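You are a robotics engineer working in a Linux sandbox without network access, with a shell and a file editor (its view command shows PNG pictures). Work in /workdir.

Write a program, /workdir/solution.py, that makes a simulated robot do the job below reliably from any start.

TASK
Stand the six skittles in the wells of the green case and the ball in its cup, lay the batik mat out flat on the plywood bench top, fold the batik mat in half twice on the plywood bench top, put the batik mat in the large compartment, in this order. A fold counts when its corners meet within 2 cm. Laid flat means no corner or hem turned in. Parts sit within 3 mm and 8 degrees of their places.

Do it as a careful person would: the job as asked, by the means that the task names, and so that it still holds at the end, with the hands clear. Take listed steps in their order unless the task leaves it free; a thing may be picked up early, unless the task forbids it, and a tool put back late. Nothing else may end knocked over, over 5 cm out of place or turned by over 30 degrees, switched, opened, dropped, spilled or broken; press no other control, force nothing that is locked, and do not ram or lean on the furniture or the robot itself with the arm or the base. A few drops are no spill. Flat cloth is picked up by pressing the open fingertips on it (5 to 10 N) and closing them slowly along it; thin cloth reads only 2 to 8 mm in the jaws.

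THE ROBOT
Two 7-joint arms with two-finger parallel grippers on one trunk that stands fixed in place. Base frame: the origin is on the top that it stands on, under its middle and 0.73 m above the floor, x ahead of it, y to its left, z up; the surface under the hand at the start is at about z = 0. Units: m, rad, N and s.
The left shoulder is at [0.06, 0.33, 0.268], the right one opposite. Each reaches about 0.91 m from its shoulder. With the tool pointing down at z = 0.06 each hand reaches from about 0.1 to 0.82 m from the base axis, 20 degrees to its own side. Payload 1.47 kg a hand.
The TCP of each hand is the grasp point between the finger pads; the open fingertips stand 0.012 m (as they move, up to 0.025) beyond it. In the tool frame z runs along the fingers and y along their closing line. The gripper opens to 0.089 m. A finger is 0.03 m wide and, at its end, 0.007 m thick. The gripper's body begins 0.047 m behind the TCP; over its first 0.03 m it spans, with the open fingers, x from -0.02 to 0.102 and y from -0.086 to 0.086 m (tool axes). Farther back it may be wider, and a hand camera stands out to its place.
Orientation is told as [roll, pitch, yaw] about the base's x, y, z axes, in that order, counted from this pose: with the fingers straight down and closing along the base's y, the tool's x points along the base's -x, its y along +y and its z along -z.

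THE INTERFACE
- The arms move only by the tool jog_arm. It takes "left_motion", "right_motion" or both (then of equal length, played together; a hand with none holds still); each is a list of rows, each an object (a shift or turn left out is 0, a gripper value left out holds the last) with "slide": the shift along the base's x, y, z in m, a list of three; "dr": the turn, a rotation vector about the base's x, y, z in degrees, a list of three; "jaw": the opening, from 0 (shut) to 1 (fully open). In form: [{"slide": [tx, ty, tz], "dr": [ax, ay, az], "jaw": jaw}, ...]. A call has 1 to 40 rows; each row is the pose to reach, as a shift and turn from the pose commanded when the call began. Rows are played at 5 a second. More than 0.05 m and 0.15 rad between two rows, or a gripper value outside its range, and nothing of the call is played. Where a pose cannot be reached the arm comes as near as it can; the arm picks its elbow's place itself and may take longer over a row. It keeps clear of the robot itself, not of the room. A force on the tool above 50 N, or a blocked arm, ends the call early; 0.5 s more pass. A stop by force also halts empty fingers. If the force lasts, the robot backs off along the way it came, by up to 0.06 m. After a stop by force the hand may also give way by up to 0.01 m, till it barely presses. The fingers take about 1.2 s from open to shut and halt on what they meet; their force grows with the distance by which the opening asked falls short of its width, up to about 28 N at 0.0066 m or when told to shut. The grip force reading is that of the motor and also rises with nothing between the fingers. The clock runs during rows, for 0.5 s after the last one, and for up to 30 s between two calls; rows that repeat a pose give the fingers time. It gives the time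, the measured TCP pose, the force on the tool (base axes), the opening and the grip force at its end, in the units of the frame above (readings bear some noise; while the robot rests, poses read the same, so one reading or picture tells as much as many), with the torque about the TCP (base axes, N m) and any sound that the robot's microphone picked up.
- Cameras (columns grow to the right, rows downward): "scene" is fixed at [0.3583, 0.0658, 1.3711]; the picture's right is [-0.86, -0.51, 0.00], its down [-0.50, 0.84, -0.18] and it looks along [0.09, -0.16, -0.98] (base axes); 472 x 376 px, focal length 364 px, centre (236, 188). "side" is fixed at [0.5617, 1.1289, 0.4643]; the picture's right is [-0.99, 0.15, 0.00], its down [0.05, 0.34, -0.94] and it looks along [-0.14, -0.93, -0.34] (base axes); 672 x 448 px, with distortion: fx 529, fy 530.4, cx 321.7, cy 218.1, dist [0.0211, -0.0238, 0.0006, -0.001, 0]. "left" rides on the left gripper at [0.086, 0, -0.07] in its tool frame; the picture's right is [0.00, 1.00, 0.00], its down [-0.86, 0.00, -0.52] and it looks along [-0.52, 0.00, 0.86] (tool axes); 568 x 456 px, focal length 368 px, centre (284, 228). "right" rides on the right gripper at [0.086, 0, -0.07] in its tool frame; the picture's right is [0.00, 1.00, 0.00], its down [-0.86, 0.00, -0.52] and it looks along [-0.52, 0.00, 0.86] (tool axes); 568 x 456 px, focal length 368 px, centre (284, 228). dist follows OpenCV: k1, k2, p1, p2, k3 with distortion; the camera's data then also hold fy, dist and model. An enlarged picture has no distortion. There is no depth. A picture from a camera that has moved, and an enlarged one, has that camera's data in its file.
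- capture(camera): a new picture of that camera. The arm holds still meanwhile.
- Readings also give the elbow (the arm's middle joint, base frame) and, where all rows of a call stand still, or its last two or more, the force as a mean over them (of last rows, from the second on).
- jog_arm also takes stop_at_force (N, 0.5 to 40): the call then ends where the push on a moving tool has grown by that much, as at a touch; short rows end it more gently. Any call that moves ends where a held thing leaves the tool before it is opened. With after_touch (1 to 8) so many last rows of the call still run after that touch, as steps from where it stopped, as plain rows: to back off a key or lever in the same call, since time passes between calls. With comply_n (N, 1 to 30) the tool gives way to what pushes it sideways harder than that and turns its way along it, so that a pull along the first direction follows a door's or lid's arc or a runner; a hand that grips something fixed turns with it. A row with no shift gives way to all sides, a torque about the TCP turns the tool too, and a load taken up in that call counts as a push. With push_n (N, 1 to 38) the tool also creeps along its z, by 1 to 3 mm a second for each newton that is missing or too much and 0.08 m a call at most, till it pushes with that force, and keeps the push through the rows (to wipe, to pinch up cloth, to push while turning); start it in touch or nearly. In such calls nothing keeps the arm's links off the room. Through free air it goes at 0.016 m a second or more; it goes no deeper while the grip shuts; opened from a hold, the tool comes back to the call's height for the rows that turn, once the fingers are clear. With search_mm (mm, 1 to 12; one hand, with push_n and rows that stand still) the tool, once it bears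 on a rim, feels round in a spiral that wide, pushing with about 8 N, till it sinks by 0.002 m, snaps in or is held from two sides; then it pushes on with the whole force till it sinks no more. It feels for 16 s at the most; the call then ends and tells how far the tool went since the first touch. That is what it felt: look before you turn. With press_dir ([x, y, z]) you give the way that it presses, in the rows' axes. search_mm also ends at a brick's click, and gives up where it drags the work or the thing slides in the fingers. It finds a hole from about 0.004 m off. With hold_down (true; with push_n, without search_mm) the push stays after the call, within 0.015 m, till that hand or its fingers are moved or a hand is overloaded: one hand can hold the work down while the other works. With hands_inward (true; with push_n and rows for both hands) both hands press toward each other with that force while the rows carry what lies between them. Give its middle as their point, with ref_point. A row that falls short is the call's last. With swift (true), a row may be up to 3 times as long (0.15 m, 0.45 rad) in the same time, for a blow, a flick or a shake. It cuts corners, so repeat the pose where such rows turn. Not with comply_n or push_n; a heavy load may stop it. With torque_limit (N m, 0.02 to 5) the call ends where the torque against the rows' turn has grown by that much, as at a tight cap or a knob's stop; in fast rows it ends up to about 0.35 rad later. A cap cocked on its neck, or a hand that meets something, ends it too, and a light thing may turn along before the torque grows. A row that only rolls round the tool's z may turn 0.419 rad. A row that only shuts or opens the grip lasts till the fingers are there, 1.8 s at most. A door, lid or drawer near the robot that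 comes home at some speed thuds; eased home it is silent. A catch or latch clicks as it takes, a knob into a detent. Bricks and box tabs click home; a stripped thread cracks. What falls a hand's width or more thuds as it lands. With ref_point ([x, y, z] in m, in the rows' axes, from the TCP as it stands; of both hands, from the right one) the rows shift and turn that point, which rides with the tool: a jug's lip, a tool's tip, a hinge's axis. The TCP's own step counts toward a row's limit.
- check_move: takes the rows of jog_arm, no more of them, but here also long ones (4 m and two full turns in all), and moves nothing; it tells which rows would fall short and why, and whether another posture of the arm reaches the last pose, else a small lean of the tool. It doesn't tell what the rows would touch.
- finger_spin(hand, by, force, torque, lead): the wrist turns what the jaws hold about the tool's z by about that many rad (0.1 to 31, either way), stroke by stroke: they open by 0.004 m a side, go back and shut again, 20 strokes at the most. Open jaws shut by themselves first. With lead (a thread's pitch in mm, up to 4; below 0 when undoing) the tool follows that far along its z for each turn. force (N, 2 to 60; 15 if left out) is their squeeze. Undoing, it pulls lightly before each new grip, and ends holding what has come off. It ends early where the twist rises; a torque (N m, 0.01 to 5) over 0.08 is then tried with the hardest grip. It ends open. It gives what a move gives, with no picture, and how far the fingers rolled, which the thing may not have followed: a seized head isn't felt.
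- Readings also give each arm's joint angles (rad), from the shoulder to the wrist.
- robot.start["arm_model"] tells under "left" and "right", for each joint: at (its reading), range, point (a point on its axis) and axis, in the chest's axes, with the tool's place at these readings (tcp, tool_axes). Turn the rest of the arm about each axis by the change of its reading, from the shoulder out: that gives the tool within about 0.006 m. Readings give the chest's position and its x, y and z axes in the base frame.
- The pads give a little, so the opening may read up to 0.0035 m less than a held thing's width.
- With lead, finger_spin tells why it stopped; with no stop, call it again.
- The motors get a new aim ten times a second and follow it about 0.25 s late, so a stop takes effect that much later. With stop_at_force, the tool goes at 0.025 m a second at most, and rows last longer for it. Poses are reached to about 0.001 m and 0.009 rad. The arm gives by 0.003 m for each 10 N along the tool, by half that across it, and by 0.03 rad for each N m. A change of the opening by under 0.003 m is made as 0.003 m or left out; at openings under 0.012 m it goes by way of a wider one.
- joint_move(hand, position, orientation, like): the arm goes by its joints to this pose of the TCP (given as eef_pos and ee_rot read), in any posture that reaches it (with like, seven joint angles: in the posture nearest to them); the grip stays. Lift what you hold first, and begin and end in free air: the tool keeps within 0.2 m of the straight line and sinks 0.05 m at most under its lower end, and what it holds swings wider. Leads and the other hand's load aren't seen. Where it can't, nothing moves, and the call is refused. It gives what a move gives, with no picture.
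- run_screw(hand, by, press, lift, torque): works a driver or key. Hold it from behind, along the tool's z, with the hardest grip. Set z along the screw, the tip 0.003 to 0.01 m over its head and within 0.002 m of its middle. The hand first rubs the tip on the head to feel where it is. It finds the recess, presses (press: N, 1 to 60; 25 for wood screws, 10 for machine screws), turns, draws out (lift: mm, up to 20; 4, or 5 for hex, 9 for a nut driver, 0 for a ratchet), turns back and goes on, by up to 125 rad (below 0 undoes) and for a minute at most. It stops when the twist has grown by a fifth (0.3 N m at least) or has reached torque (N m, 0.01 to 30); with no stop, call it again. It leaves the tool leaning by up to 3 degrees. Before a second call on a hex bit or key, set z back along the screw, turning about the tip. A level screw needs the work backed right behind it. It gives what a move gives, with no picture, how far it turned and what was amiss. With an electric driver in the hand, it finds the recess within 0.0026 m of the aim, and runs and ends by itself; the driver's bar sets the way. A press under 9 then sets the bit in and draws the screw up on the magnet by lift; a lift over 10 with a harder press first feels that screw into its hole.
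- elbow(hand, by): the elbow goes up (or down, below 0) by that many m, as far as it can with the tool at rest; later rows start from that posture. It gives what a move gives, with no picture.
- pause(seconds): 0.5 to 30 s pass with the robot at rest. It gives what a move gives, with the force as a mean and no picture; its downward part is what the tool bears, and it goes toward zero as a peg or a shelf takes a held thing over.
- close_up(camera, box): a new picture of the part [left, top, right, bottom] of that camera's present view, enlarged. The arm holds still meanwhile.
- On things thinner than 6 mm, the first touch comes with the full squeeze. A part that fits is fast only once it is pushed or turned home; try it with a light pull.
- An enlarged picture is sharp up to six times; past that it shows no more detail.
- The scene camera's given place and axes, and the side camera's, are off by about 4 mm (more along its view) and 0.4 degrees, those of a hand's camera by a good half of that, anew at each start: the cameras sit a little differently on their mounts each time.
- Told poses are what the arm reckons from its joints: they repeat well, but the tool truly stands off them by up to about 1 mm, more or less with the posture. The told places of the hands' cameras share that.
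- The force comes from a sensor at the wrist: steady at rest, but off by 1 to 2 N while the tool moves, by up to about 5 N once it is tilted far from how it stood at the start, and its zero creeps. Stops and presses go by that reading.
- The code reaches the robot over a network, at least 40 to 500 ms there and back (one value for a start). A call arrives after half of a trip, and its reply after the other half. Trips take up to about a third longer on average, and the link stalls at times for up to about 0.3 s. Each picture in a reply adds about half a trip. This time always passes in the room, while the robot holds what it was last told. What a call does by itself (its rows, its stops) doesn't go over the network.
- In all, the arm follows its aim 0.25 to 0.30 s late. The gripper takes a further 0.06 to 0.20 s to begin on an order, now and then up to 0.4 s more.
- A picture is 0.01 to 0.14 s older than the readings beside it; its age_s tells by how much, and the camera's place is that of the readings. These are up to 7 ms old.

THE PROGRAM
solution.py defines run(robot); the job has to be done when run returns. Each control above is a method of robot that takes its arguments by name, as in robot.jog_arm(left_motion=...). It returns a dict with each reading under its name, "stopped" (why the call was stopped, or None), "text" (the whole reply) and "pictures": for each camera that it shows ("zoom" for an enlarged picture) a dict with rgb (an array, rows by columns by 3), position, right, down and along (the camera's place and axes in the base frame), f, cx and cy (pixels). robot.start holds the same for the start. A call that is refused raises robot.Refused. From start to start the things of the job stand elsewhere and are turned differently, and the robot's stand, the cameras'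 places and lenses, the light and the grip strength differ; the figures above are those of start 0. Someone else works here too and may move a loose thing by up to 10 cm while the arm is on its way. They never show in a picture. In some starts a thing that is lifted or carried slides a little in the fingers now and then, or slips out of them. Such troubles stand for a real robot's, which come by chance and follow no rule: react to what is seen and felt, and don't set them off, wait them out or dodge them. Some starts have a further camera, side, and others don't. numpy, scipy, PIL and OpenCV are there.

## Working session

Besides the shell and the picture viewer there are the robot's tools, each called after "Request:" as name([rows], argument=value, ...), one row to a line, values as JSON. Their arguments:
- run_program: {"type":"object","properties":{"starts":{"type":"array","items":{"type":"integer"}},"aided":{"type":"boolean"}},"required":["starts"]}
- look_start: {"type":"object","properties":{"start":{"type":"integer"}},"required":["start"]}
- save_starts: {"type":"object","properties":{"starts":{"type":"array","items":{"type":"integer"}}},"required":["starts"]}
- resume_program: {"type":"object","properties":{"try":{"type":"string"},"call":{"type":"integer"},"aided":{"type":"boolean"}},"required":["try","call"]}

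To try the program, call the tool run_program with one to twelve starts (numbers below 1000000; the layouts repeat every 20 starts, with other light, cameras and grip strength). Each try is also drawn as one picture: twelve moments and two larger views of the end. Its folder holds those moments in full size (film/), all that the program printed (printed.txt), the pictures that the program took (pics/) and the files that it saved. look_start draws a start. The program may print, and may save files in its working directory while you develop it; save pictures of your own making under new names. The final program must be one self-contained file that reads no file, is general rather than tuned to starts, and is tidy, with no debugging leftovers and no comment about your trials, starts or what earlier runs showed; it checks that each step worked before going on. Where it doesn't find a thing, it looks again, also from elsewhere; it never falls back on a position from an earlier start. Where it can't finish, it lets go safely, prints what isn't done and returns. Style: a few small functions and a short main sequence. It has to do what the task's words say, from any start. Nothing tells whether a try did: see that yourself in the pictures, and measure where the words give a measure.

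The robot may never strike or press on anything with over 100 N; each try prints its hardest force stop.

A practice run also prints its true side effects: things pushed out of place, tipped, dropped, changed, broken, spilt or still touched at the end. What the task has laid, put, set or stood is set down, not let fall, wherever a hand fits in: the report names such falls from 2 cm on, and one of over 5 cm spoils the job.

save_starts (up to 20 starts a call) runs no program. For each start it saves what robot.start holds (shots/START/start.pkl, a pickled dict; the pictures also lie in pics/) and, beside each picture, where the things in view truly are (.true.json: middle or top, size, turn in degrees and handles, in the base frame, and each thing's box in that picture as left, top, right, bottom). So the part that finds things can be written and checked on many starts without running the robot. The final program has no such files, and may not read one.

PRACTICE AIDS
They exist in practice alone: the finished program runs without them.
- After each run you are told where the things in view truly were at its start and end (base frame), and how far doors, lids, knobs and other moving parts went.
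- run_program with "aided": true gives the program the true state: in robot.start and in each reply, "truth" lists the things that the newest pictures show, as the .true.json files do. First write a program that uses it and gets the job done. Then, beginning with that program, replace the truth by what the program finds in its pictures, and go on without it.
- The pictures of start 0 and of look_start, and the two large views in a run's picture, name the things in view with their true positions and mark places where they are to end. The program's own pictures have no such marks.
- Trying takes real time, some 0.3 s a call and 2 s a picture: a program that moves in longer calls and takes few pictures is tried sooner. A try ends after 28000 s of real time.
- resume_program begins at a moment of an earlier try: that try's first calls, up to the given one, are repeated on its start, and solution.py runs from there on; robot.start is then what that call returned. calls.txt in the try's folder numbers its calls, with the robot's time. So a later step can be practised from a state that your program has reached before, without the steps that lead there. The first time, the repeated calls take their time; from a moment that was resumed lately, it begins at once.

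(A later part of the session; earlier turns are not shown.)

```bash
cd /workdir/dev; cat parts/f_kit.py parts/m_matview.py
```

```text
# ---------------------------------------------------------------- the skittles and the ball

HAND_CAMERA, CAMERA_VIEW = np.array([0.086, 0, -0.07]), np.array([-0.517, 0, 0.856])


def hand_clearance(pose, width, points):
    """How far points stay from the fingers, the gripper's body and its camera."""
    local = (points - pose[0]) @ pose[1]
    local[:, 1] = abs(local[:, 1])
    boxes = np.array([[(-0.015, width / 2, -1), (0.015, width / 2 + 0.007, FINGERTIP)],
                      [(-0.013, width / 2, -1), (0.013, width / 2 + 0.017, FINGERTIP - 0.012)],
                      [(-0.013, 0, -1), (0.013, 0.062, -0.022)],
                      [(-0.022, 0, -1), (0.022, 0.06, -0.046)],
                      [(-0.04, 0, -1), (0.04, 0.06, -0.075)],
                      [(0.065, 0, -1), (0.102, 0.03, -0.046)]])
    boxes[2:, 0, 1] = -1
    return np.maximum(boxes[:, None, 0] - local, local - boxes[:, None, 1]).max(2).min()


def distance_to_path(point, a, b):
    return gap(point, a + np.clip((point - a) @ (b - a) / max((b - a) @ (b - a), 1e-9), 0, 1) * (b - a))


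class Kit:
    """Standing the skittles in their wells and the ball in its cup, with the left hand."""

    def __init__(self, rig):
        self.rig, self.arm = rig, rig.arms["left"]
        self.case, self.skittles, self.ball, self.in_hand = None, [], None, None

    def survey(self):
        """Find the case, and the parts in its frame, with the scene camera."""
        rig = self.rig
        rig.park(*HANDS)
        for _ in range(3):
            rough = CaseView(rig.picture("scene")).rough_case()
            view = rough and CaseView(rig.close_up(rough.origin, 0.22))
            rough = view and view.rough_case()
            case = rough and view.fit_case([rough.moved((0, 0, k * RIGHT_ANGLE)) for k in range(4)])
            if case:
                skittles, ball = view.find_skittles(case), view.find_ball()
                self.case, self.skittles = case, [case.local(foot) for foot in skittles]
                self.ball = None if ball is None else case.local(ball)
                log("survey", case.origin, np.degrees(bearing(case.ahead)), view.quality, np.round(self.skittles, 4).tolist(), self.ball)
                true_parts(self)
                return
        raise Trouble("the case is not to be seen")

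    def look(self):
        """A picture from the hand, which also tells where exactly the case stands."""
        view = CaseView(self.rig.picture("left"))
        case = view.fit_case([self.case])
        log("look", view.quality, case and ((case.origin - self.case.origin) * 1000, np.degrees(wrap(bearing(case.ahead) - bearing(self.case.ahead)))))
        if case is None:
            raise Trouble("the case is no longer where it was")
        self.case = case
        return view

    def calibrate(self):
        """Look at the wells from three sides, to learn how the hand's and the scene camera truly sit."""
        rig, rough, views = self.rig, self.case, []
        target = at(self.case(0, -0.06), RIM_Z)
        for side in (-1.6, 0.0, 1.6):
            axes = tool(self.arm.outward(target) + side, 0.25, self.arm.outward(target))
            for _ in range(3):
                place, axes = self.arm.leaning(target - axes @ (HAND_CAMERA + 0.24 * CAMERA_VIEW), axes)
            rig.travel({"left": (place, axes)})
            views.append(self.look())
        self.case, error = calibrate(views, self.case)
        rig.errors["left"] = rig.errors["left"] + error
        scene_axes = np.array([rig.scene[axis] for axis in ("right", "down", "along")])
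        rig.errors["scene"] = scene_axes @ at(self.case.origin - rough.origin, 0)
        log("calibrated", self.case.origin, np.degrees(bearing(self.case.ahead)), rig.errors["left"] * 1000, rig.errors["scene"] * 1000)

    def free_wells(self):
        return [well for well in WELLS if all(gap(well, skittle) > 0.009 for skittle in self.skittles)]

    def loose_skittles(self):
        return [skittle for skittle in self.skittles if all(gap(well, skittle) > 0.009 for well in WELLS)]

    def ball_in_cup(self):
        return self.ball is not None and gap(self.ball, CUP) < 0.008

    def route(self, foot, target):
        """The way for a part, in the case's frame, and the height its foot needs on it."""
        entry = np.array([target[0], DIVIDER + 0.02])
        others = [s for s in self.skittles + [self.ball] if s is not None and gap(s, foot) > 0.006]
        room = min((distance_to_path(s, *leg) for s in others for leg in ((foot, entry), (entry, target))), default=1)
        return ([entry, target], RIM_Z + 0.012) if room > 0.031 else ([target], 0.095)

    def ball_grip(self, foot, skittles):
        """The tool's axes that leave most room round the ball at this foot, and that room."""
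        floor = np.vstack([hoop(foot, radius, FLOOR_Z) for radius in np.arange(0.01, 0.045, 0.004)])
        walls = np.vstack([WALLS + at((x, y), z) for x in (-0.0015, 0.0015) for y in (-0.0015, 0.0015) for z in (0.001, -0.008)])
        things = self.case.world(np.vstack([floor, walls, *(SKITTLE.skin(0.003)[::5] + at(s, FLOOR_Z) for s in skittles)]))
        centre = at(self.case(*foot), FLOOR_Z + BALL_RADIUS + 0.005 * (gap(foot, CUP) < 0.005))
        choices = []
        for side in np.radians(np.arange(-140, 141, 7)):
            axes = self.arm.leaning(centre + 0.04 * UP, tool(self.arm.outward(centre) + side))[1]
            choices.append((min(hand_clearance((centre - axes @ BALL.in_hand, axes), 0.037, things), 0.006) - 3e-4 * abs(side), axes))
        return max(choices, key=lambda choice: choice[0])[::-1]

    def pose(self, shape, foot, z, axes):
        """The hand's pose when the part in it has its foot at a place in the case's frame."""
        return {"left": (at(self.case(*foot), z + shape.grip) - axes @ self.in_hand, axes)}

    def foot(self, shape):
        """Where the foot of the part in the hand is now."""
        place, axes = self.rig.pose("left")
        return place + axes @ self.in_hand - shape.grip * UP

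    def learn_foot(self, shape, foot):
        self.in_hand = self.in_hand + (foot - self.foot(shape)) @ self.rig.pose("left")[1]

    def holds(self, shape):
        width = 2 * np.interp(shape.grip, shape.heights, shape.radii)
        return width - 0.008 < self.rig.opening("left") < width + 0.004

    def pick(self, shape, foot, axes):
        """Take the part that stands at foot, as the hand's camera finds it."""
        rig, self.in_hand = self.rig, shape.in_hand
        rig.travel(self.pose(shape, foot, 0.115 - shape.grip, axes), {"left": [self.pose(shape, foot, FLOOR_Z, axes)["left"]]}, 0.07)
        seen, score = self.look().fit_part(shape, at(self.case(*foot), FLOOR_Z))
        log("pick", (self.case.local(seen[:2]) - foot) * 1000, score, seen)
        if score < 0.6 or gap(seen[:2], self.case(*foot)) > 0.012:
            raise Trouble("a part is no longer where it was")
        foot = self.case.local(seen[:2])
        rig.go(self.pose(shape, foot, 0.03, axes), step=0.01, width=0.037 if shape is BALL else 0.034)
        if not rig.move(self.pose(shape, foot, FLOOR_Z, axes), stop_at_force=6):
            raise Trouble("the fingers met something beside a part")
        rig.jaws({"left": 0.0}, rows=5, rest=2)
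        if not self.holds(shape):
            raise Trouble("a part was not caught")
        self.learn_foot(shape, seen)
        log("in hand", self.in_hand * 1000)
        return foot

    def carry(self, shape, *waypoints):
        self.rig.go(*waypoints, step=0.025)
        if not self.holds(shape):
            raise Trouble("a part slipped out of the fingers")

    def seat(self, shape, target, rest_z, axes):
        """Lower the held part into its place, aiming by the hand's camera, and let go."""
        rig = self.rig
        for attempt in range(5):
            self.carry(shape, self.pose(shape, target, RIM_Z + 0.004, axes))
            seen, score = self.look().fit_part(shape, self.foot(shape), 0.0015)
            log("held", (seen - self.foot(shape)) * 1000, "tool", (seen - self.foot(shape)) @ axes * 1000, round(score, 2), "lean", round(np.degrees(np.arccos(-axes[2, 2]))))
            true_parts(self, self.foot(shape))
            if score > 0.35:
                self.learn_foot(shape, seen)
            self.carry(shape, self.pose(shape, target, WELL_Z + 0.004, axes))
            rig.move(self.pose(shape, target, rest_z - 0.001, axes), step=0.002, stop_at_force=4)
            log("short by", (self.foot(shape) - at(self.case(*target), rest_z)) * 1000)
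            if self.foot(shape)[2] < rest_z + 0.008:
                rig.jaws({"left": rig.opening("left") + (0.006 if shape is BALL else 0.012)}, rest=1)
                return rig.go({"left": (rig.place("left") + 0.04 * UP, None)}, step=0.02)
            self.learn_foot(shape, at(self.foot(shape), WELL_Z - 0.001))
        raise Trouble("a part would not go into its place")

    def stand_skittle(self, well):
        foot = min(self.loose_skittles(), key=lambda s: (self.route(s, well)[1], gap(s, (0.13, 0.05))))
        stops, z = self.route(foot, well)
        far = at(max(self.case(*foot), self.case(*well), key=self.arm.radius), z + SKITTLE.grip)
        axes = self.arm.leaning(far, tool(self.arm.outward(far)))[1]
        foot = self.pick(SKITTLE, foot, axes)
        self.carry(SKITTLE, *(self.pose(SKITTLE, stop, z, axes) for stop in (foot, *stops)))
        self.seat(SKITTLE, well, FLOOR_Z, axes)

    def cup_ball(self):
        (first, a), (last, b) = (self.ball_grip(foot, self.skittles) for foot in (self.ball, CUP))
        log("ball room", a, b)
        foot = self.pick(BALL, self.ball, first)
        self.carry(BALL, self.pose(BALL, foot, 0.09, first), self.pose(BALL, CUP, 0.09, last))
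        self.seat(BALL, CUP, 0.008, last)

    def step(self):
        """Put one more part in its place; the ball goes last, unless the next skittle would bar its cup."""
        if len(self.skittles) < len(WELLS) or self.ball is None:
            raise Trouble("a part is missing")
        wells = self.free_wells()
        if not self.ball_in_cup():
            if not wells or self.ball_grip(CUP, self.skittles + wells[:1])[1] < self.ball_grip(CUP, [])[1] - 0.001:
                return self.cup_ball()
        self.stand_skittle(wells[0])

    def done(self):
        return not self.free_wells() and self.ball_in_cup()

# ---------------------------------------------------------------- seeing the mat

LONG, SHORT = 0.41, 0.29              # the mat's sides


class Spot:
    """A point on the mat's outline and the direction into the cloth from it."""

    def __init__(self, tip, inward, score=0.0, alone=False):
        self.tip, self.inward, self.score, self.alone = tip, unit(inward), score, alone
        self.clean = score > 0.8 and alone


class End(Spot):
    """The middle of an end of the flat or folded mat."""

    def __init__(self, tip, inward, half_width):
        super().__init__(tip, inward)
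        self.half_width = half_width


class MatView(Plan):
    """The mat in one picture: its outline and the corners that lie on the bare bench."""

    def __init__(self, picture, middle, half=0.35):
        super().__init__(picture, middle, half)
        self.outline, self.corners = None, []
        indigo = (self.u > 0.5) & (self.v > 0.42) & (self.v > 0.5 * self.u) & (self.light > 12)
        indigo = cv2.morphologyEx(indigo.astype(np.uint8), cv2.MORPH_OPEN, disc(1))
        if indigo.sum() < 200:
            return
        self.blue = np.clip(self.u / np.percentile(self.u[indigo > 0], 70), 0, 1.1)
        green = (self.u > 0.2) & (self.v < 0.3 * self.u)
        printed = (cv2.dilate(indigo, disc(16)) > 0) & (abs(self.u) > 0.12) & ~green & (self.light > 35)
        printed = cv2.erode(cv2.morphologyEx(printed.astype(np.uint8) | indigo, cv2.MORPH_CLOSE, disc(3)), disc(3))
        cloth = (printed > 0) | (self.blue > 0.5) & (cv2.dilate(indigo, disc(2)) > 0)
        cloth = cv2.morphologyEx(cloth.astype(np.uint8), cv2.MORPH_CLOSE, disc(5))
        outlines = cv2.findContours(cloth, cv2.RETR_EXTERNAL, cv2.CHAIN_APPROX_NONE)[0]
        outlines = [o for o in outlines if cv2.contourArea(o) > 1500 and self.patterned(o)]
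        if outlines:
            best = max(outlines, key=cv2.contourArea)
            self.mask = cv2.drawContours(np.zeros_like(indigo), [best], -1, 1, -1)
            self.outline = self.places(best[::-1, 0])
            self.area = self.mask.sum() * self.cell ** 2
            self.middle = self.places(ndimage.center_of_mass(self.mask)[::-1])
            self.whole = not (self.mask & ~ndimage.binary_erosion(self.seen, iterations=4)).any()
            self.corners = self.find_corners()

    def patterned(self, outline):
        inside = cv2.drawContours(np.zeros(self.u.shape, np.uint8), [outline], -1, 1, -1) > 0
        return (self.u[inside] < 0).mean() > 0.02

    def hemmed(self, stations, inward):
        """How clearly (0 to 1) the hem's cream line shows just inside each of these points of the outline."""
        depths = np.arange(-0.005, 0.0155, 0.001)
        profile = np.nan_to_num(self.read(self.blue, stations[:, None] + depths[:, None] * np.atleast_2d(inward)[:, None]))
        dip = np.max([np.minimum(profile[:, k - 3], profile[:, k + 3]) - profile[:, k] for k in range(9, 18)], 0)
        return np.clip(dip / 0.2, 0, 1) * (profile[:, 7:9].max(1) > 0.65)

    def alone(self, tip, a, b):
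        """Whether the bench is bare beside both hems of a corner, where the fingers come down."""
        steps, offs = np.arange(0, 0.046, 0.005)[:, None, None], np.array([0.007, 0.013, 0.019])[:, None]
        beside = np.r_[tip + steps * a - offs * left_of(a), tip + steps * b + offs * left_of(b)]
        return np.nan_to_num(self.read(self.mask, beside)).mean() < 0.06

    def find_corners(self):
        """The corners of the outline, those that best show themselves as the mat's own first."""
        ring, n = self.outline, len(self.outline)
        back, ahead = np.roll(ring, 22, 0) - ring, np.roll(ring, -22, 0) - ring
        inner = np.arctan2(ahead[:, 0] * back[:, 1] - ahead[:, 1] * back[:, 0], (ahead * back).sum(1)) % (2 * np.pi)
        found = []
        for i in np.flatnonzero((inner < 2.3) & (inner == ndimage.minimum_filter1d(inner, 35, mode="wrap"))):
            fits = [self.fit_corner([ring[(i + way * np.arange(skip, skip + 20)) % n] for way in (1, -1)], ring[i])
                    for skip in (4, 13)]
            best = max(filter(None, fits), key=lambda corner: corner.score, default=None)
            if best and not any(gap(best.tip, corner.tip) < 0.015 for corner in found):
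                found.append(best)
        return sorted(found, key=lambda corner: -corner.score - corner.alone)

    def fit_corner(self, sides, apex):
        """The corner between two pieces of the outline that lead away from its apex, or None."""
        ways = [np.linalg.svd(side - side.mean(0))[2][0] for side in sides]
        a, b = (way * np.sign(way @ (side[-1] - side[0])) for way, side in zip(ways, sides))
        if not 0.6 < (bearing(b) - bearing(a)) % (2 * np.pi) < 2.1:
            return None
        tip = sides[0].mean(0) + a * np.linalg.solve(np.c_[a, -b], sides[1].mean(0) - sides[0].mean(0))[0]
        score = min(self.hemmed(sides[0][2:], left_of(a)).mean(), self.hemmed(sides[1][2:], -left_of(b)).mean())
        if gap(tip, apex) < 0.02:
            return Spot(tip + max((apex - tip) @ unit(a + b), 0) * unit(a + b), a + b, score, self.alone(tip, a, b))

    def spot(self, tip):
        """The corner at a point of the outline, or else that point with the way into the cloth."""
        for corner in self.corners:
            if gap(corner.tip, tip) < 0.012:
                return corner
        cells = self.places(np.argwhere(self.mask)[:, ::-1])
        return Spot(tip, cells[np.linalg.norm(cells - tip, axis=1) < 0.04].mean(0) - tip)

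    def match(self, spot):
        """A spot that was seen in another picture, as it lies in this one; None if it isn't there."""
        if self.outline is None:
            return None
        near = self.outline[np.linalg.norm(self.outline - spot.tip, axis=1) < 0.03]
        same = [c for c in self.corners if gap(c.tip, spot.tip) < 0.03 and c.inward @ spot.inward > 0.8
                and c.score > spot.score - 0.6]
        if same:
            return min(same, key=lambda c: gap(c.tip, spot.tip))
        return self.spot(near[np.argmin(near @ spot.inward)]) if len(near) else None

    def match_side(self, spot):
        """A spot on a straight side of the mat that was seen in another picture, as it lies in this one."""
        if self.outline is None:
            return None
        depth, along = ((self.outline - spot.tip) @ np.c_[spot.inward, left_of(spot.inward)]).T
        near = (abs(depth) < 0.03) & (abs(along) < 0.035)
        if near.sum() < 30:
            return None
        slope, shift = np.polyfit(along[near], depth[near], 1)
        return Spot(spot.tip + shift * spot.inward, spot.inward - slope * left_of(spot.inward))

    def match_end(self, spot):
        """The middle of an end of the mat that was seen in another picture, as it lies in this one."""
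        end = self.match_side(spot)
        if end is None:
            return None
        depth, along = ((self.outline - end.tip) @ np.c_[spot.inward, left_of(spot.inward)]).T
        sides = [along[(abs(depth - 0.05) < 0.02) & (abs(along - way * spot.half_width) < 0.025)] for way in (1, -1)]
        if min(map(len, sides)) < 15:
            return None
        return End(end.tip + np.mean([np.median(side) for side in sides]) * left_of(spot.inward), spot.inward, spot.half_width)

    def rectangle(self):
        """The rectangle that most of the outline follows: a frame with its long sides running left, and its half sides."""
        middle, sides, angle = cv2.minAreaRect(np.float32(self.outline * 1000))
        rough = Frame(np.array(middle) / 1000, heading(np.radians(angle + 90 * (sides[0] > sides[1]))))
        def fit(x):
            offsets = (abs(rough.moved(x[:3]).local(self.outline[::3])) - x[3:]).max(1)
            return np.exp(-(offsets / 0.004) ** 2).sum() - np.maximum(abs(offsets), 0.004).sum() * 10
        x = climb(fit, np.r_[0, 0, 0, np.sort(sides) / 2000 - 0.002], np.array([0.003, 0.003, 0.015, 0.003, 0.003]))
        return rough.moved(x[:3]), x[3:]

    def flaws(self):
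        """How far the outline stays from each corner of its rectangle, and from its sides at most."""
        frame, half = self.rectangle()
        outline = frame.local(self.outline)
        corners = [np.linalg.norm(outline - half * (i, j), axis=1).min() for i in (-1, 1) for j in (-1, 1)]
        return np.reshape(corners, (2, 2)), abs((abs(outline) - half).max(1)).max()

    def bare_stretch(self):
        """The longest stretch of the outline along which no hem shows."""
        ring = ndimage.gaussian_filter1d(self.outline, 3, axis=0, mode="wrap")
        along = np.roll(ring, -5, 0) - np.roll(ring, 5, 0)
        bare = self.hemmed(ring, left_of(along.T).T / np.linalg.norm(along, axis=1, keepdims=True)) < 0.5
        bare = ndimage.uniform_filter1d(bare.astype(float), 15, mode="wrap") > 0.6
        runs = ndimage.label(np.r_[bare, bare])[0]
        return np.bincount(runs.ravel())[1:].max(initial=0) * self.cell

    def lies_open(self):
        """Whether the mat is spread out, though a corner or a hem may be turned in."""
        return self.area > 0.8 * LONG * SHORT and gap(2 * self.rectangle()[1], (SHORT, LONG)) < 0.045

    def lies_flat(self, slack=1):
        corners, sides = self.flaws()
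        return (self.area > 0.96 * LONG * SHORT and max(corners.max(), sides) < 0.012 * slack
                and self.bare_stretch() < 0.04 * slack)

    def lies_folded(self, short, long):
        """Whether the layers lie so evenly that the outline is a rectangle with these sides."""
        corners, sides = self.flaws()
        return abs(2 * self.rectangle()[1] - (short, long)).max() < 0.012 and max(corners.max(), sides) < 0.015


def busyness(plan):
    """Large where small dark blue and light warm patches alternate, as in the mat's print."""
    shade, blue = (image - cv2.GaussianBlur(image, (0, 0), 2.5) for image in (np.log(plan.light + 10), plan.u))
    busy = np.sqrt(np.maximum(-shade * blue, 0))
    busy[cv2.dilate(((plan.u > 0.25) & (plan.v < 0.35 * plan.u) | ~plan.seen).astype(np.uint8), disc(2)) > 0] = 0
    return ndimage.percentile_filter(cv2.blur(busy, (3, 3)), 25, 21)


def spot_mat(picture):
    """The middle of the mat in a whole scene picture, or None."""
    plan = Plan(picture, (0.5, 0.0), 0.65, z=0.01, cell=0.003)
    busy = busyness(plan)
    busy[:, :int((0.14 - plan.origin[0]) / plan.cell)] = 0
    labels = ndimage.label(busy > max(0.35 * busy.max(), 0.02))[0]
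    best = labels.flat[busy.argmax()]
    return plan.places(ndimage.center_of_mass(labels == best)[::-1]) if best else None
```

```bash
cd /workdir/dev; cat parts/n_cloth.py parts/o_spread.py
```

```text
# ---------------------------------------------------------------- handling the mat

TOUCH_Z = 0.026                       # height of the TCP when the shut fingertips are on the bench
UNROLL_Z = 0.06                       # a hem that is let go this high unrolls and falls flat


class Pinch:
    """A small loop of cloth at a corner. One finger comes down outside it, the other so deep inside.

    camera is the side of the closing line that the hand's camera is on, 1 for left and -1 for right.
    facing is the way into the cloth, as ahead and left of the site, when both hands carry the mat."""

    find, creep, thinnest = staticmethod(MatView.match), 0.0, 0.0014

    def __init__(self, spot, camera, depth=0.034, facing=None):
        self.spot, self.camera, self.depth, self.facing = spot, camera, depth, facing

    def width(self):
        return self.depth + 0.009

    def place(self):
        return self.spot.tip + (self.depth - self.width() / 2) * self.spot.inward

    def axes(self, inward):
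        return tool(bearing(inward) + self.camera * RIGHT_ANGLE)

    def pose(self, z):
        return at(self.place(), z), self.axes(self.spot.inward)


class HemPinch(Pinch):
    """A pinch across a straight hem."""

    find = staticmethod(MatView.match_side)


class StackPinch(Pinch):
    """A pinch across an end of the folded mat. The inner finger stays put, so that the outer one gathers all layers."""

    find, creep, thinnest = staticmethod(MatView.match_end), 0.5, 0.004


class RidgePinch(Pinch):
    """A pinch with both fingers on the cloth, which raises a ridge that runs in from the middle of an end."""

    find, offset = staticmethod(MatView.match_end), 0.0

    def width(self):
        return 0.04

    def place(self):
        return self.spot.tip + self.depth * self.spot.inward + self.offset

    def axes(self, inward):
        return tool(bearing(self.camera * inward))


class Cloth:
    """Taking, carrying and letting go of the mat."""

    def __init__(self, rig):
        self.rig, self.held, self.last_seen = rig, {}, None
        self.bench = self.site = self.lanes = None

    def choose_sites(self):
        """Find room to spread the mat, and for each hand a lane to draw it out along."""
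        bench = self.bench = Bench(self.rig, self.rig.picture("scene"))
        a, b = SHORT / 2 + 0.015, LONG / 2
        cover = [(i * a, j * b) for i in (-1, 0, 1) for j in (-1, -0.5, 0, 0.5, 1)]
        grips = {hand: [(i * a, s * (b - 0.015)) for i in (-1, 1)] for hand, s in SIDE.items()}
        self.site, self.lanes = bench.site(cover, grips, [25, *range(0, 65, 5)]), {}
        for hand, s in SIDE.items():
            cover = [(i * w, s * (0.24 - t)) for t, w in ((0, 0.03), (0.15, 0.07), (0.3, 0.1), (0.48, 0.06)) for i in (-1, 1)]
            grips = {hand: [(0, s * 0.24), (0, -s * 0.2)], OTHER[hand]: [(0, -s * 0.17)]}
            self.lanes[hand] = bench.site(cover, grips, [5, *range(-20, 31, 5)])

    def look(self, around=None):
        """The mat in an enlarged scene picture."""
        for _ in range(4):
            if around is None:
                around = spot_mat(self.rig.picture("scene"))
            if around is not None:
                view = MatView(self.rig.close_up(around, 0.27), around)
                show(view)
                if view.outline is not None and view.whole:
                    return view
                around = None if view.outline is None else view.middle
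        raise Trouble("the mat is not to be seen")

    def look_from(self, hand, spot, find):
        """A spot of the mat as the hand's own camera finds it."""
        seen = find(MatView(self.rig.picture(hand), spot.tip, 0.19), spot)
        if seen is None:
            raise Trouble("the mat is no longer where it was")
        log("take", hand, spot.tip, "->", seen.tip, round(np.degrees(bearing(seen.inward))), round(seen.score, 2), seen.alone)
        return seen

    def reaches(self, hand, spot):
        return (0.24 < self.rig.arms[hand].radius(spot.tip) < 0.7 and spot.tip[1] > WALL_Y + 0.09
                and self.bench.room_at(spot.tip) > 0.035)

    def twist(self, hand, pinch):
        place, axes = pinch.pose(0)
        return abs(self.rig.arms[hand].twist(place, bearing(axes[:, 0])))

    def easier(self, hand, pinch, bias=0.0):
        """The pinch with the camera on the side that twists the wrist less, by more than the bias."""
        if self.twist(hand, pinch) > RIGHT_ANGLE + bias:
            pinch.camera *= -1
        return pinch

    def squeeze(self, pinches):
        """Press the open fingers on the bench and close them along it; tells which hands caught too little."""
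        rig = self.rig
        widths = {hand: pinch.width() for hand, pinch in pinches.items()}
        rig.go(*({hand: pinch.pose(z) for hand, pinch in pinches.items()} for z in (0.055, TOUCH_Z + 0.004)),
               step=0.03, width=max(widths.values()))
        rig.jaws(widths, rest=3, push_n=7)
        for _ in range(5):
            shifts = {hand: at(pinch.creep * max(rig.opening(hand) - 0.006, 0) * pinch.spot.inward, 0)
                      for hand, pinch in pinches.items()}
            if rig.jaws(dict.fromkeys(pinches, 0.0), int(1 + max(map(rig.opening, pinches)) / 0.006), 2, shifts, push_n=7):
                break
        rig.move({hand: (at(rig.place(hand), 0.05), None) for hand in pinches})
        return [hand for hand, pinch in pinches.items() if not self.holds(hand, pinch.thinnest)]

    def holds(self, hand, thinnest=0.0007):
        return thinnest < self.rig.opening(hand) < 0.022

    def take(self, pinches):
        """Pinch up the mat at {hand: pinch}."""
        rig = self.rig
        pinches = {hand: self.easier(hand, pinch, 0.9) for hand, pinch in pinches.items()}
        rig.travel({hand: pinch.pose(0.17) for hand, pinch in pinches.items()},
                   {hand: [pinch.pose(z) for z in (0.1, 0.02, 0.1, 0.17)] for hand, pinch in pinches.items()}, 0.04)
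        for _ in range(5):
            for hand, pinch in pinches.items():
                pinch.spot = self.look_from(hand, pinch.spot, pinch.find)
            self.held.update(pinches)
            pinches = {hand: pinches[hand] for hand in self.squeeze(pinches)}
            if not pinches:
                return
            self.let_go(*pinches, height=0.17)
            for pinch in pinches.values():
                pinch.depth += 0.004
        raise Trouble("the mat could not be pinched")

    def carry(self, *waypoints, **options):
        self.rig.go(*waypoints, **options)
        if not all(map(self.holds, self.held)):
            raise Trouble("the mat slipped out of the fingers")

    def let_go(self, *hands, height=SAFE_Z):
        """Open the fingers close over the bench and lift them out."""
        rig = self.rig
        if any(rig.place(hand)[2] > UNROLL_Z + 0.02 for hand in hands):
            rig.move({hand: (at(rig.place(hand), UNROLL_Z), None) for hand in hands})
        rig.jaws({hand: self.held.pop(hand).width() for hand in hands}, rows=3)
        rig.rise(hands, height)

    def press(self, spots, depths):
        """Press the shut fingertips on the cloth at {hand: spot}, so far in from the hem."""
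        rig = self.rig
        pinches = {hand: self.easier(hand, Pinch(spot, 1)) for hand, spot in spots.items()}
        def over(depth, z):
            return {hand: (at(spot.tip + depth * spot.inward, z), pinches[hand].axes(spot.inward)) for hand, spot in spots.items()}
        rig.travel(over(depths[0], 0.06), {hand: [pose] for hand, pose in over(depths[-1], 0.02).items()}, 0.0)
        for depth in depths:
            rig.go(over(depth, 0.048), over(depth, TOUCH_Z + 0.006), step=0.02)
            rig.jaws(dict.fromkeys(spots, 0.0), rest=12, push_n=10)
            rig.go(over(depth, 0.048))

    def span(self):
        return gap(self.rig.place("left"), self.rig.place("right"))

    def both(self, ahead, span, z):
        """Both hands over the site, so far apart."""
        site, poses = self.site, {}
        for hand, s in SIDE.items():
            pinch = self.held[hand]
            inward = site(*(pinch.facing or (0, -s))) - site.origin
            poses[hand] = self.rig.arms[hand].leaning(at(site(ahead, s * span / 2), z), pinch.axes(inward))
        return poses

    def stretch(self):
        """Lift the mat between both hands and draw them apart till it is taut; gives their distance."""
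        span = min(self.span(), 0.42) - 0.02
        self.rig.rise(HANDS, 0.12)
        self.carry(self.both(0, span, 0.3))
        self.rig.move(self.both(0, 0.48, 0.3), stop_at_force=3)
        log("span", self.span())
        true_mat()
        return self.span()

    def lay(self, span, drop, way, end, low=UNROLL_Z):
        """Draw the mat that hangs so far down between both hands onto the site, moving ahead (1) or back (-1)."""
        def short_of(distance, z):
            return self.both(end - way * distance, span, z)
        self.carry(short_of(drop + 0.04, drop + 0.05))
        self.carry(short_of(drop + 0.04, drop + 0.033), short_of(drop - 0.025, drop + 0.005),
                   short_of(0.015, low + 0.01), short_of(0, low), step=0.025)


class Spreading(Cloth):
    """Laying the mat out flat."""

    def sides(self, view):
        """The mat's rectangle, with its long sides running left as nearly like those of the site as can be."""
        frame, half = view.rectangle()
        return Frame(frame.origin, frame.ahead * np.sign(frame.ahead @ self.site.ahead)), half

    def trail(self, hand):
        """Let the mat hang from one hand and draw it out along the bench."""
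        arm, lane, s = self.rig.arms[hand], self.lanes[hand], SIDE[hand]
        def pose(place, z, lean=0.0):
            return {hand: (at(place, z), tool(arm.outward(place), lean, arm.outward(place)))}
        self.rig.rise([hand], 0.16)
        self.held[hand] = Pinch(self.held[hand].spot, s)
        self.carry(pose(lane.origin, 0.36, 0.2), pose(lane(0, -s * 0.2), 0.51, 0.8), pose(lane(0, s * 0.05), 0.27),
                   {hand: (at(lane(0, s * 0.24), 0.1), self.held[hand].axes(-s * lane.left))})

    def put_down(self, span):
        """Lay the mat down from both hands, its lower end pointing away from the robot."""
        self.rig.rise(HANDS, 0.12)
        self.lay(span, 0.235, -1, -0.12, 0.05)

    def set_down(self):
        """After a mishap: draw out on the bench what the hands still hold, and take them away."""
        rig = self.rig
        for hand in [hand for hand in self.held if not self.holds(hand)]:
            del self.held[hand]
            rig.jaws({hand: 0.05})
            rig.park(hand)
        if any(rig.place(hand)[2] > UNROLL_Z + 0.02 for hand in self.held):
            if len(self.held) == 2:
                self.put_down(min(self.span(), 0.35))
            else:
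                self.trail(*self.held)
        if self.held:
            self.let_go(*self.held)

    def first_pinch(self, view):
        """The hand and the pinch to begin with: a corner if one lies free, else a hem far from the middle."""
        order = np.argsort(-np.linalg.norm(view.outline - view.middle, axis=1))
        for spot in [c for c in view.corners if c.clean] + [view.spot(tip) for tip in view.outline[order[::20]]]:
            for hand in sorted(HANDS, key=lambda hand: self.rig.arms[hand].radius(spot.tip)):
                if self.reaches(hand, spot):
                    return hand, self.easier(hand, Pinch(spot, 1))
        raise Trouble("no hem of the mat can be reached")

    def tail(self, holder):
        """The spot of a trailed mat that is to be taken next, and how far it lies from the holding hand."""
        view, hand = self.look(self.lanes[holder].origin), self.rig.place(holder)[:2]
        reach = np.linalg.norm(view.outline - hand, axis=1)
        corners = [c for c in view.corners if c.score > 0.8 and gap(c.tip, hand) > reach.max() - (0.1 if c.clean else 0.03)]
        spot = max(corners, key=lambda c: gap(c.tip, hand) + 0.1 * c.clean, default=view.spot(view.outline[reach.argmax()]))
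        log("tail", spot.tip, spot.score, spot.alone, gap(spot.tip, hand))
        return spot, gap(spot.tip, hand)

    def take_peak(self, span):
        """With a diagonal held, lay the mat down so that its other corners stick out, and change to one."""
        self.put_down(span)
        view = self.look(self.site(-0.04, 0))
        choices = [(gap(c.tip, self.rig.place(OTHER[hand])[:2]), hand, c) for c in view.corners for hand in HANDS
                   if self.reaches(hand, c) and self.site.local(c.tip)[0] > -0.02]
        choices = [choice for choice in choices if choice[0] > SHORT + 0.02]
        if choices:
            _, hand, corner = max(choices, key=lambda choice: choice[0] + 0.2 * choice[2].score + 0.05 * choice[2].alone)
            self.let_go(hand)
            self.take({hand: Pinch(corner, SIDE[hand], facing=(-1, -SIDE[hand]))})
            return hand

    def find_edge(self, view):
        """Go from corner to corner till the hands hold the ends of a long edge; gives their distance."""
        holder, pinch = self.first_pinch(view)
        self.take({holder: pinch})
        for _ in range(5):
            self.trail(holder)
            tail, length = self.tail(holder)
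            holder = OTHER[holder]
            self.take({holder: Pinch(tail, SIDE[holder])})
            if length > 0.35:
                span = self.stretch()
                if span > LONG + 0.005:
                    holder = self.take_peak(span - 0.03) or holder
                    span = self.stretch()
                if abs(span - LONG + 0.03) < 0.035:
                    return span
                self.put_down(span - 0.03)
            self.let_go(OTHER[holder])
            self.rig.park(OTHER[holder])
        raise Trouble("no edge of the mat could be found")

    def take_edge(self, view):
        """Take the better long edge of a mat that lies open; gives the way to draw it, or None if none is in reach."""
        frame, (short, long) = self.sides(view)
        outline = frame.local(view.outline)
        def flaws(way):
            hem = np.linspace((way * short, -long), (way * short, long), 21)
            gaps = np.linalg.norm(hem[:, None] - outline, axis=2).min(1)
            return gaps.max() + gaps.mean() - 0.02 * view.hemmed(frame.world(np.c_[hem, gaps])[:, :2], -way * frame.ahead).mean()
        for way in sorted((1, -1), key=flaws):
            spots = {hand: Spot(frame(way * short, s * (long - 0.045)), -way * frame.ahead) for hand, s in SIDE.items()}
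            if frame.ahead @ self.site.ahead > 0.6 and all(self.reaches(*item) for item in spots.items()):
                self.take({hand: HemPinch(spot, way, 0.03, (-way, 0)) for hand, spot in spots.items()})
                return way

    def smooth(self, view):
        """Press out the bows that pinches leave in the corners."""
        frame, (short, long) = self.sides(view)
        for way in (1, -1):
            spots = {}
            for hand, s in SIDE.items():
                corner, inward = frame(way * short, s * long), unit(-way * frame.ahead - s * frame.left)
                spots[hand] = Spot(corner + np.linalg.norm(view.outline - corner, axis=1).min() * inward, inward)
            self.press({hand: spot for hand, spot in spots.items() if self.reaches(hand, spot)}, (0.028, 0.014))

    def flatten(self, view):
        """Take the mat by a long edge, draw it onto the site and smooth its corners."""
        self.choose_sites()
        way = view.lies_open() and self.take_edge(view)
        span = self.stretch() if way else self.find_edge(view)
        self.lay(span - 0.01, 0.275, way or 1, (way or 1) * 0.125)
        true_mat("laid")
        self.let_go(*HANDS)
        self.rig.park(*HANDS)
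        view = self.look(self.site.origin)
        shape(view, "spread")
        if view.lies_flat(slack=2):
            self.smooth(view)
```

```bash
cd /workdir/dev; cat parts/p_fold.py parts/z_dev.py main_all.py xlib.py x.py mk.sh dry1.py
```

```text
class Folding(Spreading):
    """Folding the flat mat and putting it away."""

    def fold_lengthwise(self, view):
        """Lift the mat by its long middle line, so that the long edges meet, and draw it down again."""
        frame, (short, long) = self.sides(view)
        pinches = {hand: RidgePinch(End(frame(0, s * long), -s * frame.left, short), s, 0.024) for hand, s in SIDE.items()}
        for pinch in pinches.values():
            pinch.offset = 0.0035 * frame.ahead       # the lower half takes the longer way round the crease
        self.take(pinches)
        self.carry({hand: (at(self.rig.place(hand), 0.175), None) for hand in HANDS}, step=0.02)
        self.lay(self.span() - 0.002, 0.127, -1, -0.04, 0.036)
        self.let_go(*HANDS)

    def fold_across(self, view):
        """Turn the right end of the folded mat over onto its left end."""
        frame, (short, long) = self.sides(view)
        pinch = StackPinch(End(frame(0, -long), frame.left, short), -1, 0.03)
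        self.take({"right": pinch})
        start, target = self.rig.place("right")[:2], End(pinch.spot.tip + 2 * long * frame.left, -frame.left, short)
        def arc(*stations):
            end = target.tip + (pinch.depth + 0.011) * target.inward
            return ({"right": (at(start + share * (end - start), z), None)} for share, z in stations)
        self.carry(*arc((0.2, 0.11), (0.5, 0.17), (0.7, 0.16)), step=0.025)
        target = self.look_from("right", target, MatView.match_end)
        self.carry(*arc((0.9, 0.11), (1.0, 0.07)), step=0.02)
        true_mat("held")
        self.let_go("right")

    def put_away(self, view, case):
        """Take the folded mat by its last crease and draw it over the case's wall into the compartment."""
        arm, (frame, (short, long)) = self.rig.arms["left"], self.sides(view)
        pinch = StackPinch(End(frame(0, -long), frame.left, short), -1, 0.04)
        self.take({"left": pinch})
        middle = case(*COMPARTMENT)
        drawn = case.ahead * np.sign(case.ahead @ (arm.shoulder[:2] - middle))
        pinch.camera = min((1, -1), key=lambda c: abs(arm.twist(middle, bearing(-drawn) + c * RIGHT_ANGLE)))
        drop = 2 * long - pinch.depth
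        def short_of(distance, z):
            return {"left": arm.leaning(at(middle + (drop - long - 0.003 - distance) * drawn, z), pinch.axes(-drawn))}
        self.carry(*({"left": (at(frame(0, 0.05), z), None)} for z in (0.19, 0.31)))
        self.carry(short_of(drop + 0.045, 0.31), short_of(drop + 0.045, drop + 0.038))
        true_mat("hang")
        self.carry(short_of(drop - 0.01, drop + 0.015), short_of(0.015, 0.065), short_of(0, 0.055), step=0.025)
        true_mat("down")
        self.let_go("left")


def lies_inside(view, case):
    return (abs(case.local(view.outline) - COMPARTMENT) < HALF_COMPARTMENT + 0.002).all()

# ================================================================ DEV
import pickle, os
np.set_printoptions(precision=3, suppress=True, linewidth=170)
DEV = {"n": 0, "truth": None, "rig": None}
def log(*a): print("  ", *a)
_order = Rig.order
def _dev_order(self, name, **k):
    DEV["n"] += 1
    r = _order(self, name, **k)
    if r.get("truth"): DEV["truth"] = r["truth"]
    if "left_eef_pos" in r:
        hs = [h for h in HANDS if h + "_motion" in k or k.get("hand") == h]
        extra = [l for l in r["text"].split("\n") if not l.startswith(("left_", "right_", "chest", "clock", "left joints", "right joints", "truth", "hardest", "stops so"))]
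        print(f"#{DEV['n']} t{r['clock']} {name[:5]}", *[f"{h[0].upper()} {np.round(r[h+'_eef_pos'],3)} r{np.degrees(r[h+'_ee_rot']).round().astype(int)} F{r[h+'_ft_force']} o{r[h+'_opening']*1000:.1f} c{self.arms[h].clearance(self.joints(h)):.2f} s{self.arms[h].swivel(self.joints(h)):.1f}" for h in hs], *extra)
    elif r.get("pictures"): print(f"#{DEV['n']} pic {k}")
    return r
Rig.order = _dev_order
def dev_rig(robot, start=None):
    if "arm_model" not in robot.start or "chest position" not in robot.start:
        base = pickle.load(open(f"/workdir/shots/{start or int(os.getcwd().split('start')[-1]) % 20}/start.pkl", "rb"))
        robot.start.setdefault("arm_model", base["arm_model"]); robot.start.setdefault("chest position", base["chest position"])
    for c in ("scene", *HANDS):
        if c not in robot.start.setdefault("pictures", {}): robot.start["pictures"][c] = robot.capture(camera=c)["pictures"][c]
    if "left_eef_pos" not in robot.start: robot.start.update({k: v for k, v in robot.pause(seconds=0.5).items() if k != "pictures"})
    DEV["truth"] = robot.start.get("truth"); DEV["start"] = int(os.getcwd().split("start")[-1]) if "start" in os.getcwd() else 0
    return Rig(robot)
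def true_mat(tag=""):
    for t in DEV["truth"] or []:
        if "mat" in t["name"]:
            print("   MAT", tag, t["own_corners"], "open", t["lies_open"], "top", t["top_z"], {k: v for k, v in t.items() if k not in ("name", "own_corners", "lies_open", "top_z", "corners", "centre", "box")}); return np.array(t["own_corners"])
def show(view, tag=""):
    log(tag, "area %.4f" % getattr(view, "area", 0), "whole", getattr(view, "whole", None), [(c.tip.round(3).tolist(), round(np.degrees(bearing(c.inward))), round(c.score, 2), bool(c.alone)) for c in view.corners]); true_mat()
def zoom(rig, cam, p, r):
    c = rig.scene if cam == "scene" else DEV.setdefault("side", None) or rig.order("capture", camera="side")["pictures"]["side"]
    if cam == "side": DEV["side"] = c
    (u, v), w = project(c, np.array(p, float)), c["f"] * r / ((np.array(p) - c["position"]) @ c["along"])
    H, W = c["rgb"].shape[:2]
    return rig.order("close_up", camera=cam, box=[int(max(0, u - w * W / H)), int(max(0, v - w)), int(min(W, u + w * W / H)), int(min(H, v + w))])["pictures"]["zoom"]
def main(robot):
    import traceback, sys
    with open("log.txt", "w", buffering=1) as f:
        out, sys.stdout = sys.stdout, f
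        try: note = work(robot)
        except Exception as e: traceback.print_exc(file=f); note = repr(e)
        sys.stdout = out
    print(note)
run = main
def true_compartment():
    import json
    t = [t for t in json.load(open(f"/workdir/shots/{DEV['start'] % 20}/pics/000_scene.true.json"))["things"] if "compartment" in t["name"]][0]
    return Frame(t["top"][:2], heading(np.radians(t["yaw"])))
def shape(view, tag):
    f, half = view.rectangle(); c = true_mat(tag); fl = view.flaws()
    log(tag, "sides", (2000 * half).round().astype(int), "area %.3f" % (view.area / LONG / SHORT), "flaws", (fl[0].ravel() * 1000).round().astype(int), round(fl[1] * 1000), "bare", round(1000 * view.bare_stretch()),
        "true", None if c is None else [(np.r_[f.local(p[:2]), p[2]] * 1000).round().astype(int).tolist() for p in c], "gaps", None if c is None else (1000 * np.sort([gap(a, b) for a in c for b in c])[4::2]).round().astype(int))
def true_parts(kit, near=None):
    T = DEV["truth"] or []
    for t in T:
        if "case" in t["name"] and near is None: print("   CASE", t["centre"], t["yaw"])
        if ("skittle" in t["name"] or "ball" in t["name"]) and (gap(t["centre"][:2], near[:2]) < 0.02 if near is not None else t["tilt"] > 1 and "ball" not in t["name"]):
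            print("   TRUE", t["name"], t["centre"], "tilt", t["tilt"], t["foot_top_z"], near)
def work(robot):
    rig = dev_rig(robot); kit = Kit(rig); notes = []
    kit.survey(); kit.calibrate()
    for _ in range(10):
        try: kit.step()
        except Trouble as t:
            log("Trouble", t); notes.append(str(t)[:40]); rig.jaws({"left": 0.045})
            if len(notes) > 2: return notes
        kit.survey()
        if kit.done(): notes.append("kit"); break
    log("call", DEV["n"])
    mat = Folding(rig); mat.choose_sites()
    steps = ((mat.flatten, lambda v: v.lies_flat()), (mat.fold_lengthwise, lambda v: v.lies_folded(0.147, 0.412)),
             (mat.fold_across, lambda v: v.lies_folded(0.149, 0.21)), (lambda v: mat.put_away(v, kit.case), lambda v: lies_inside(v, kit.case)))
    view, done = mat.look(), 0
    while done < 4 and rig.now["clock"] < 900 and len(notes) < 14:
        step, check = steps[done]
        try: step(view)
        except Trouble as t:
            log("Trouble", t); notes.append("T:" + str(t)[:40])
            try: mat.set_down()
            except Trouble as t: log("Trouble", t); notes.append("TT:" + str(t)[:40]); break
        rig.park(*HANDS); view = mat.look(); shape(view, f"step{done}"); log("call", DEV["n"]); c = true_mat()
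        g = (1000 * np.sort([gap(a, b) for a in c for b in c])[4::2]).round().astype(int)
        notes.append("SFGP"[done] + ("" if check(view) else "!") + (str(g[[0, 1, 5, 5][done]]) if done else ""))
        if done >= 2:
            rig.travel({"left": rig.arms["left"].leaning(at(view.middle, 0.2), tool(rig.arms["left"].outward(view.middle)))}); rig.picture("left"); rig.park("left")
        if check(view): done += 1
        elif done == 3: break
        elif done and not steps[done - 1][1](view): done = 0
    return " ".join(notes) + f" t={rig.now['clock']}"
def peek(rig, p, r=0.13):
    try: zoom(rig, "side", p, r)
    except Exception as e: log("no side", e)
def play(rig, hand, poses, widths, **options):
    place, axes = rig.pose(hand)
    rows = [{"slide": (p - place).tolist(), "dr": np.degrees(turn_between(axes, rot)).tolist(), "jaw": float(np.clip(w / FULL_OPENING, 0, 1))} for (p, rot), w in zip(poses, widths)]
    r = rig.order("jog_arm", **{hand + "_motion": rows}, **options)
    log("moment", np.round(np.array(r[hand + "_moment"]) @ rig.pose(hand)[1], 3))
    return not r["stopped"]
def gather(mat, hand, pinch, h, force=7, margin=0.009):
    rig = mat.rig; inward = pinch.spot.inward
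    rig.travel({hand: pinch.pose(0.17)}, {hand: [pinch.pose(z) for z in (0.1, 0.02, 0.1, 0.17)]}, 0.04)
    pinch.spot = mat.look_from(hand, pinch.spot, pinch.find); inward = pinch.spot.inward
    inner = pinch.spot.tip + pinch.depth * inward
    def pose(w, z):
        w = max(w, 0.008); lean = np.arcsin(h / (w + 0.007)); axes = tool(bearing(inward) + pinch.camera * RIGHT_ANGLE, lean, bearing(inward))
        return at(inner - (w / 2 + FINGERTIP * np.sin(lean)) * inward, z), axes
    w0 = pinch.depth + margin
    rig.go({hand: pose(w0, 0.055)}, {hand: pose(w0, TOUCH_Z + 0.005)}, step=0.03, width=w0)
    play(rig, hand, [rig.pose(hand)] * 5, [w0] * 5, push_n=force)
    z = rig.place(hand)[2]; ws = list(np.linspace(w0, 0, 11)[1:]) + [0, 0]
    play(rig, hand, [pose(w, z) for w in ws], ws, push_n=force)
    mat.held[hand] = pinch
    rig.move({hand: (at(rig.place(hand), 0.045), pinch.axes(inward))}, width=0.0)
def corners(rig, frame, tag, pic=True):
    if pic: rig.picture("right")
    c = np.array([t for t in DEV["truth"] if "mat" in t["name"]][0]["own_corners"])
    print("RES", tag, [(np.r_[frame.local(p[:2]), p[2]] * 1000).round().astype(int).tolist() for p in c], round(1000 * max(gap(a, b) for a in c for b in c)))
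def results(): return "".join(l for l in open("log.txt") if "RES" in l)
def work(robot):
    rig = dev_rig(robot); self = mat = Folding(rig); mat.choose_sites(); view = mat.look(); shape(view, "before")
    frame, (short, long) = self.sides(view)
    def corner(i, j):
        hand = "left" if j > 0 else "right"; inward = unit(-i * frame.ahead - j * frame.left); tip = frame(i * short, j * long)
        axes = mat.easier(hand, Pinch(Spot(tip, inward), 1)).axes(inward)
        P = lambda d, z: {hand: (at(tip + d * inward, z), axes)}
        def now():
            c = np.array([t for t in DEV["truth"] if "mat" in t["name"]][0]["own_corners"]); return min(c, key=lambda p: gap(p[:2], tip))
        def shot(tag):
            rig.move(P(0.02, 0.11), width=0.05); pic = rig.picture(hand); u, v = project(pic, at(tip + 0.02 * inward, 0)).astype(int)
            rig.order("close_up", camera=hand, box=[int(u - 110), int(v - 88), int(u + 110), int(v + 88)])
            p = now(); print("RES", (i, j), tag, (np.r_[frame.local(p[:2]), p[2]] * 1000).round().astype(int).tolist())
        def press(d, t=3, f=10):
            rig.go(P(d, 0.06), P(d, 0.032), step=0.02, width=0.0); rig.jaws({hand: 0}, rest=int(5 * t), push_n=f); rig.go(P(d, 0.05))
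        def comb():
            rig.go(P(0.06, 0.06), P(0.06, 0.03), step=0.02, width=0.0); rig.go(P(0.015, 0.03), step=0.006); rig.jaws({hand: 0}, rest=15, push_n=10); rig.go(P(0.015, 0.05))
        def pinch(hold, depth=0.034):
            p = Pinch(Spot(now()[:2], inward), mat.easier(hand, Pinch(Spot(tip, inward), 1)).camera, depth); mat.held[hand] = p; mat.squeeze({hand: p}); o = rig.opening(hand)
            if hold: rig.order("pause", seconds=min(hold, 30))
            if hold > 30: rig.order("pause", seconds=hold - 30)
            mat.let_go(hand, height=0.1); return o
        rig.travel(P(0.02, 0.11), {hand: [P(0.02, 0.02)[hand]]}, 0.05); shot("start")
        return shot, press, comb, pinch
    shot, press, comb, pinch = corner(-1, 1)
    comb(); shot("combed"); press(0.02, 7); shot("pressed 7s"); o = pinch(0); shot(f"pinched {o}"); press(0.02); shot("pressed")
    shot, press, comb, pinch = corner(1, 1)
    for t in (0, 10, 50): o = pinch(t); shot(f"held {t} {o}")
    press(0.02, 1); shot("pressed 1s"); press(0.02, 7); shot("pressed 7s")
    rig.park("left")
    shot, press, comb, pinch = corner(1, -1)
    o = pinch(0); shot(f"pinched {o}"); press(0.02); shot("pressed")
    return results()
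#!/bin/bash
# mk.sh main.py : solution = parts + dev hooks + given main
cd /workdir; cat dev/parts/[a-y]_*.py dev/parts/z_dev.py "$1" > solution.py; python3 -c "import ast;ast.parse(open('solution.py').read())"; date
from dry import *
import devlib, traceback, time
class V:
    def __init__(s,f,half):
        s.f=f; s.half=np.array(half); c=s.half*[(1,1),(-1,1),(-1,-1),(1,-1)]; s.outline=np.array([f(*p) for a,b in zip(c,np.roll(c,1,0)) for p in np.linspace(a,b,50)])
    def rectangle(s): return s.f, s.half
    def hemmed(s,p,i): return np.full(len(p),rng.uniform())
devlib.show=devlib.true_mat=devlib.shape=lambda *a:None; S=[]; devlib.log=lambda *a:S.append(a) if a[0]=='site' else None
Cloth.look_from=lambda s,h,spot,f:spot
rng=np.random.default_rng(int(sys.argv[1])); holds=Cloth.holds; Cloth.holds=lambda s,h,t=0:holds(s,h)
def truth(n,name): return [t for t in json.load(open(f'/workdir/shots/{n}/pics/000_scene.true.json'))['things'] if name in t['name']][0]
for n in range(int(sys.argv[1])%2,20,2):
    t0=time.time(); r=FakeRobot(n); rig=Rig(r); stage='park'; S.clear()
    try:
        rig.park('right','left'); m=Folding(rig); m.choose_sites(); f=m.site
        c=spot_mat(rig.scene); a=rng.uniform(0,6.28); sp=Spot(c+0.09*heading(a),-heading(a))
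        h=[h for h in HANDS if m.reaches(h,sp)] or ['left']; h=h[0]; stage='take1'
        if not m.reaches(h,sp): sp=Spot(c,heading(a))
        m.take({h:m.easier(h,Pinch(sp,1))})
        for k in range(2):
            stage=f'trail{k}'+h; m.trail(h); L=m.lanes[h]; h=OTHER[h]; stage=f'tail{k}'+h
            m.take({h:Pinch(Spot(L(rng.uniform(-.05,.05),SIDE[h]*0.18),heading(bearing(-SIDE[h]*L.left)+rng.uniform(-.8,.8))),SIDE[h])})
            if k==0: m.let_go(OTHER[h]); rig.park(OTHER[h])
        stage='stretch'; r.limit=0.46; s=m.stretch(); stage='lay diag'; m.put_down(0.45)
        h=HANDS[n//2%2]; stage='peak'+h; m.let_go(h); m.take({h:Pinch(Spot(f(0.1,SIDE[h]*0.09),-f.ahead),SIDE[h],facing=(-1,-SIDE[h]))})
        stage='stretch2'; r.limit=0.38; m.stretch(); stage='lay'; m.lay(0.38,0.275,1,0.125); m.let_go(*HANDS); rig.park(*HANDS)
        for k in range(3):
            stage='edge'; r.limit=0.32; way=m.take_edge(V(f,(0.145,0.205))); stage+=f'{way}stretch'; m.stretch(); stage+='lay'; m.lay(0.32,0.275,way,way*0.125); m.let_go(*HANDS); rig.park(*HANDS)
        stage='smooth'; m.smooth(V(f,(0.145,0.205))); rig.park(*HANDS)
        stage='fold1'; m.fold_lengthwise(V(f,(0.145,0.205))); rig.park(*HANDS)
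        stage='fold2'; m.fold_across(V(Frame(f(0.02,0),f.ahead),(0.073,0.205))); rig.park(*HANDS)
        t=truth(n,'case'); case=Frame(t['centre'][:2],heading(np.radians(t['yaw'])))
        stage='pack'; m.put_away(V(Frame(f(0.02,0.1),f.ahead),(0.074,0.105)),case); rig.park(*HANDS); stage='ok'
    except Exception as e: stage+=' '+repr(e)[:80]+traceback.format_exc().split('\n')[-4][:80]*(not isinstance(e,Trouble))
    print(n,stage,'worst %.3f'%r.worst,'swings',r.swings,'site',S[0][1],round(S[0][2]),'%.3f'%S[0][4],'lanes %.3f %.3f'%(S[1][4],S[2][4]),'%.0fs'%(time.time()-t0))
```

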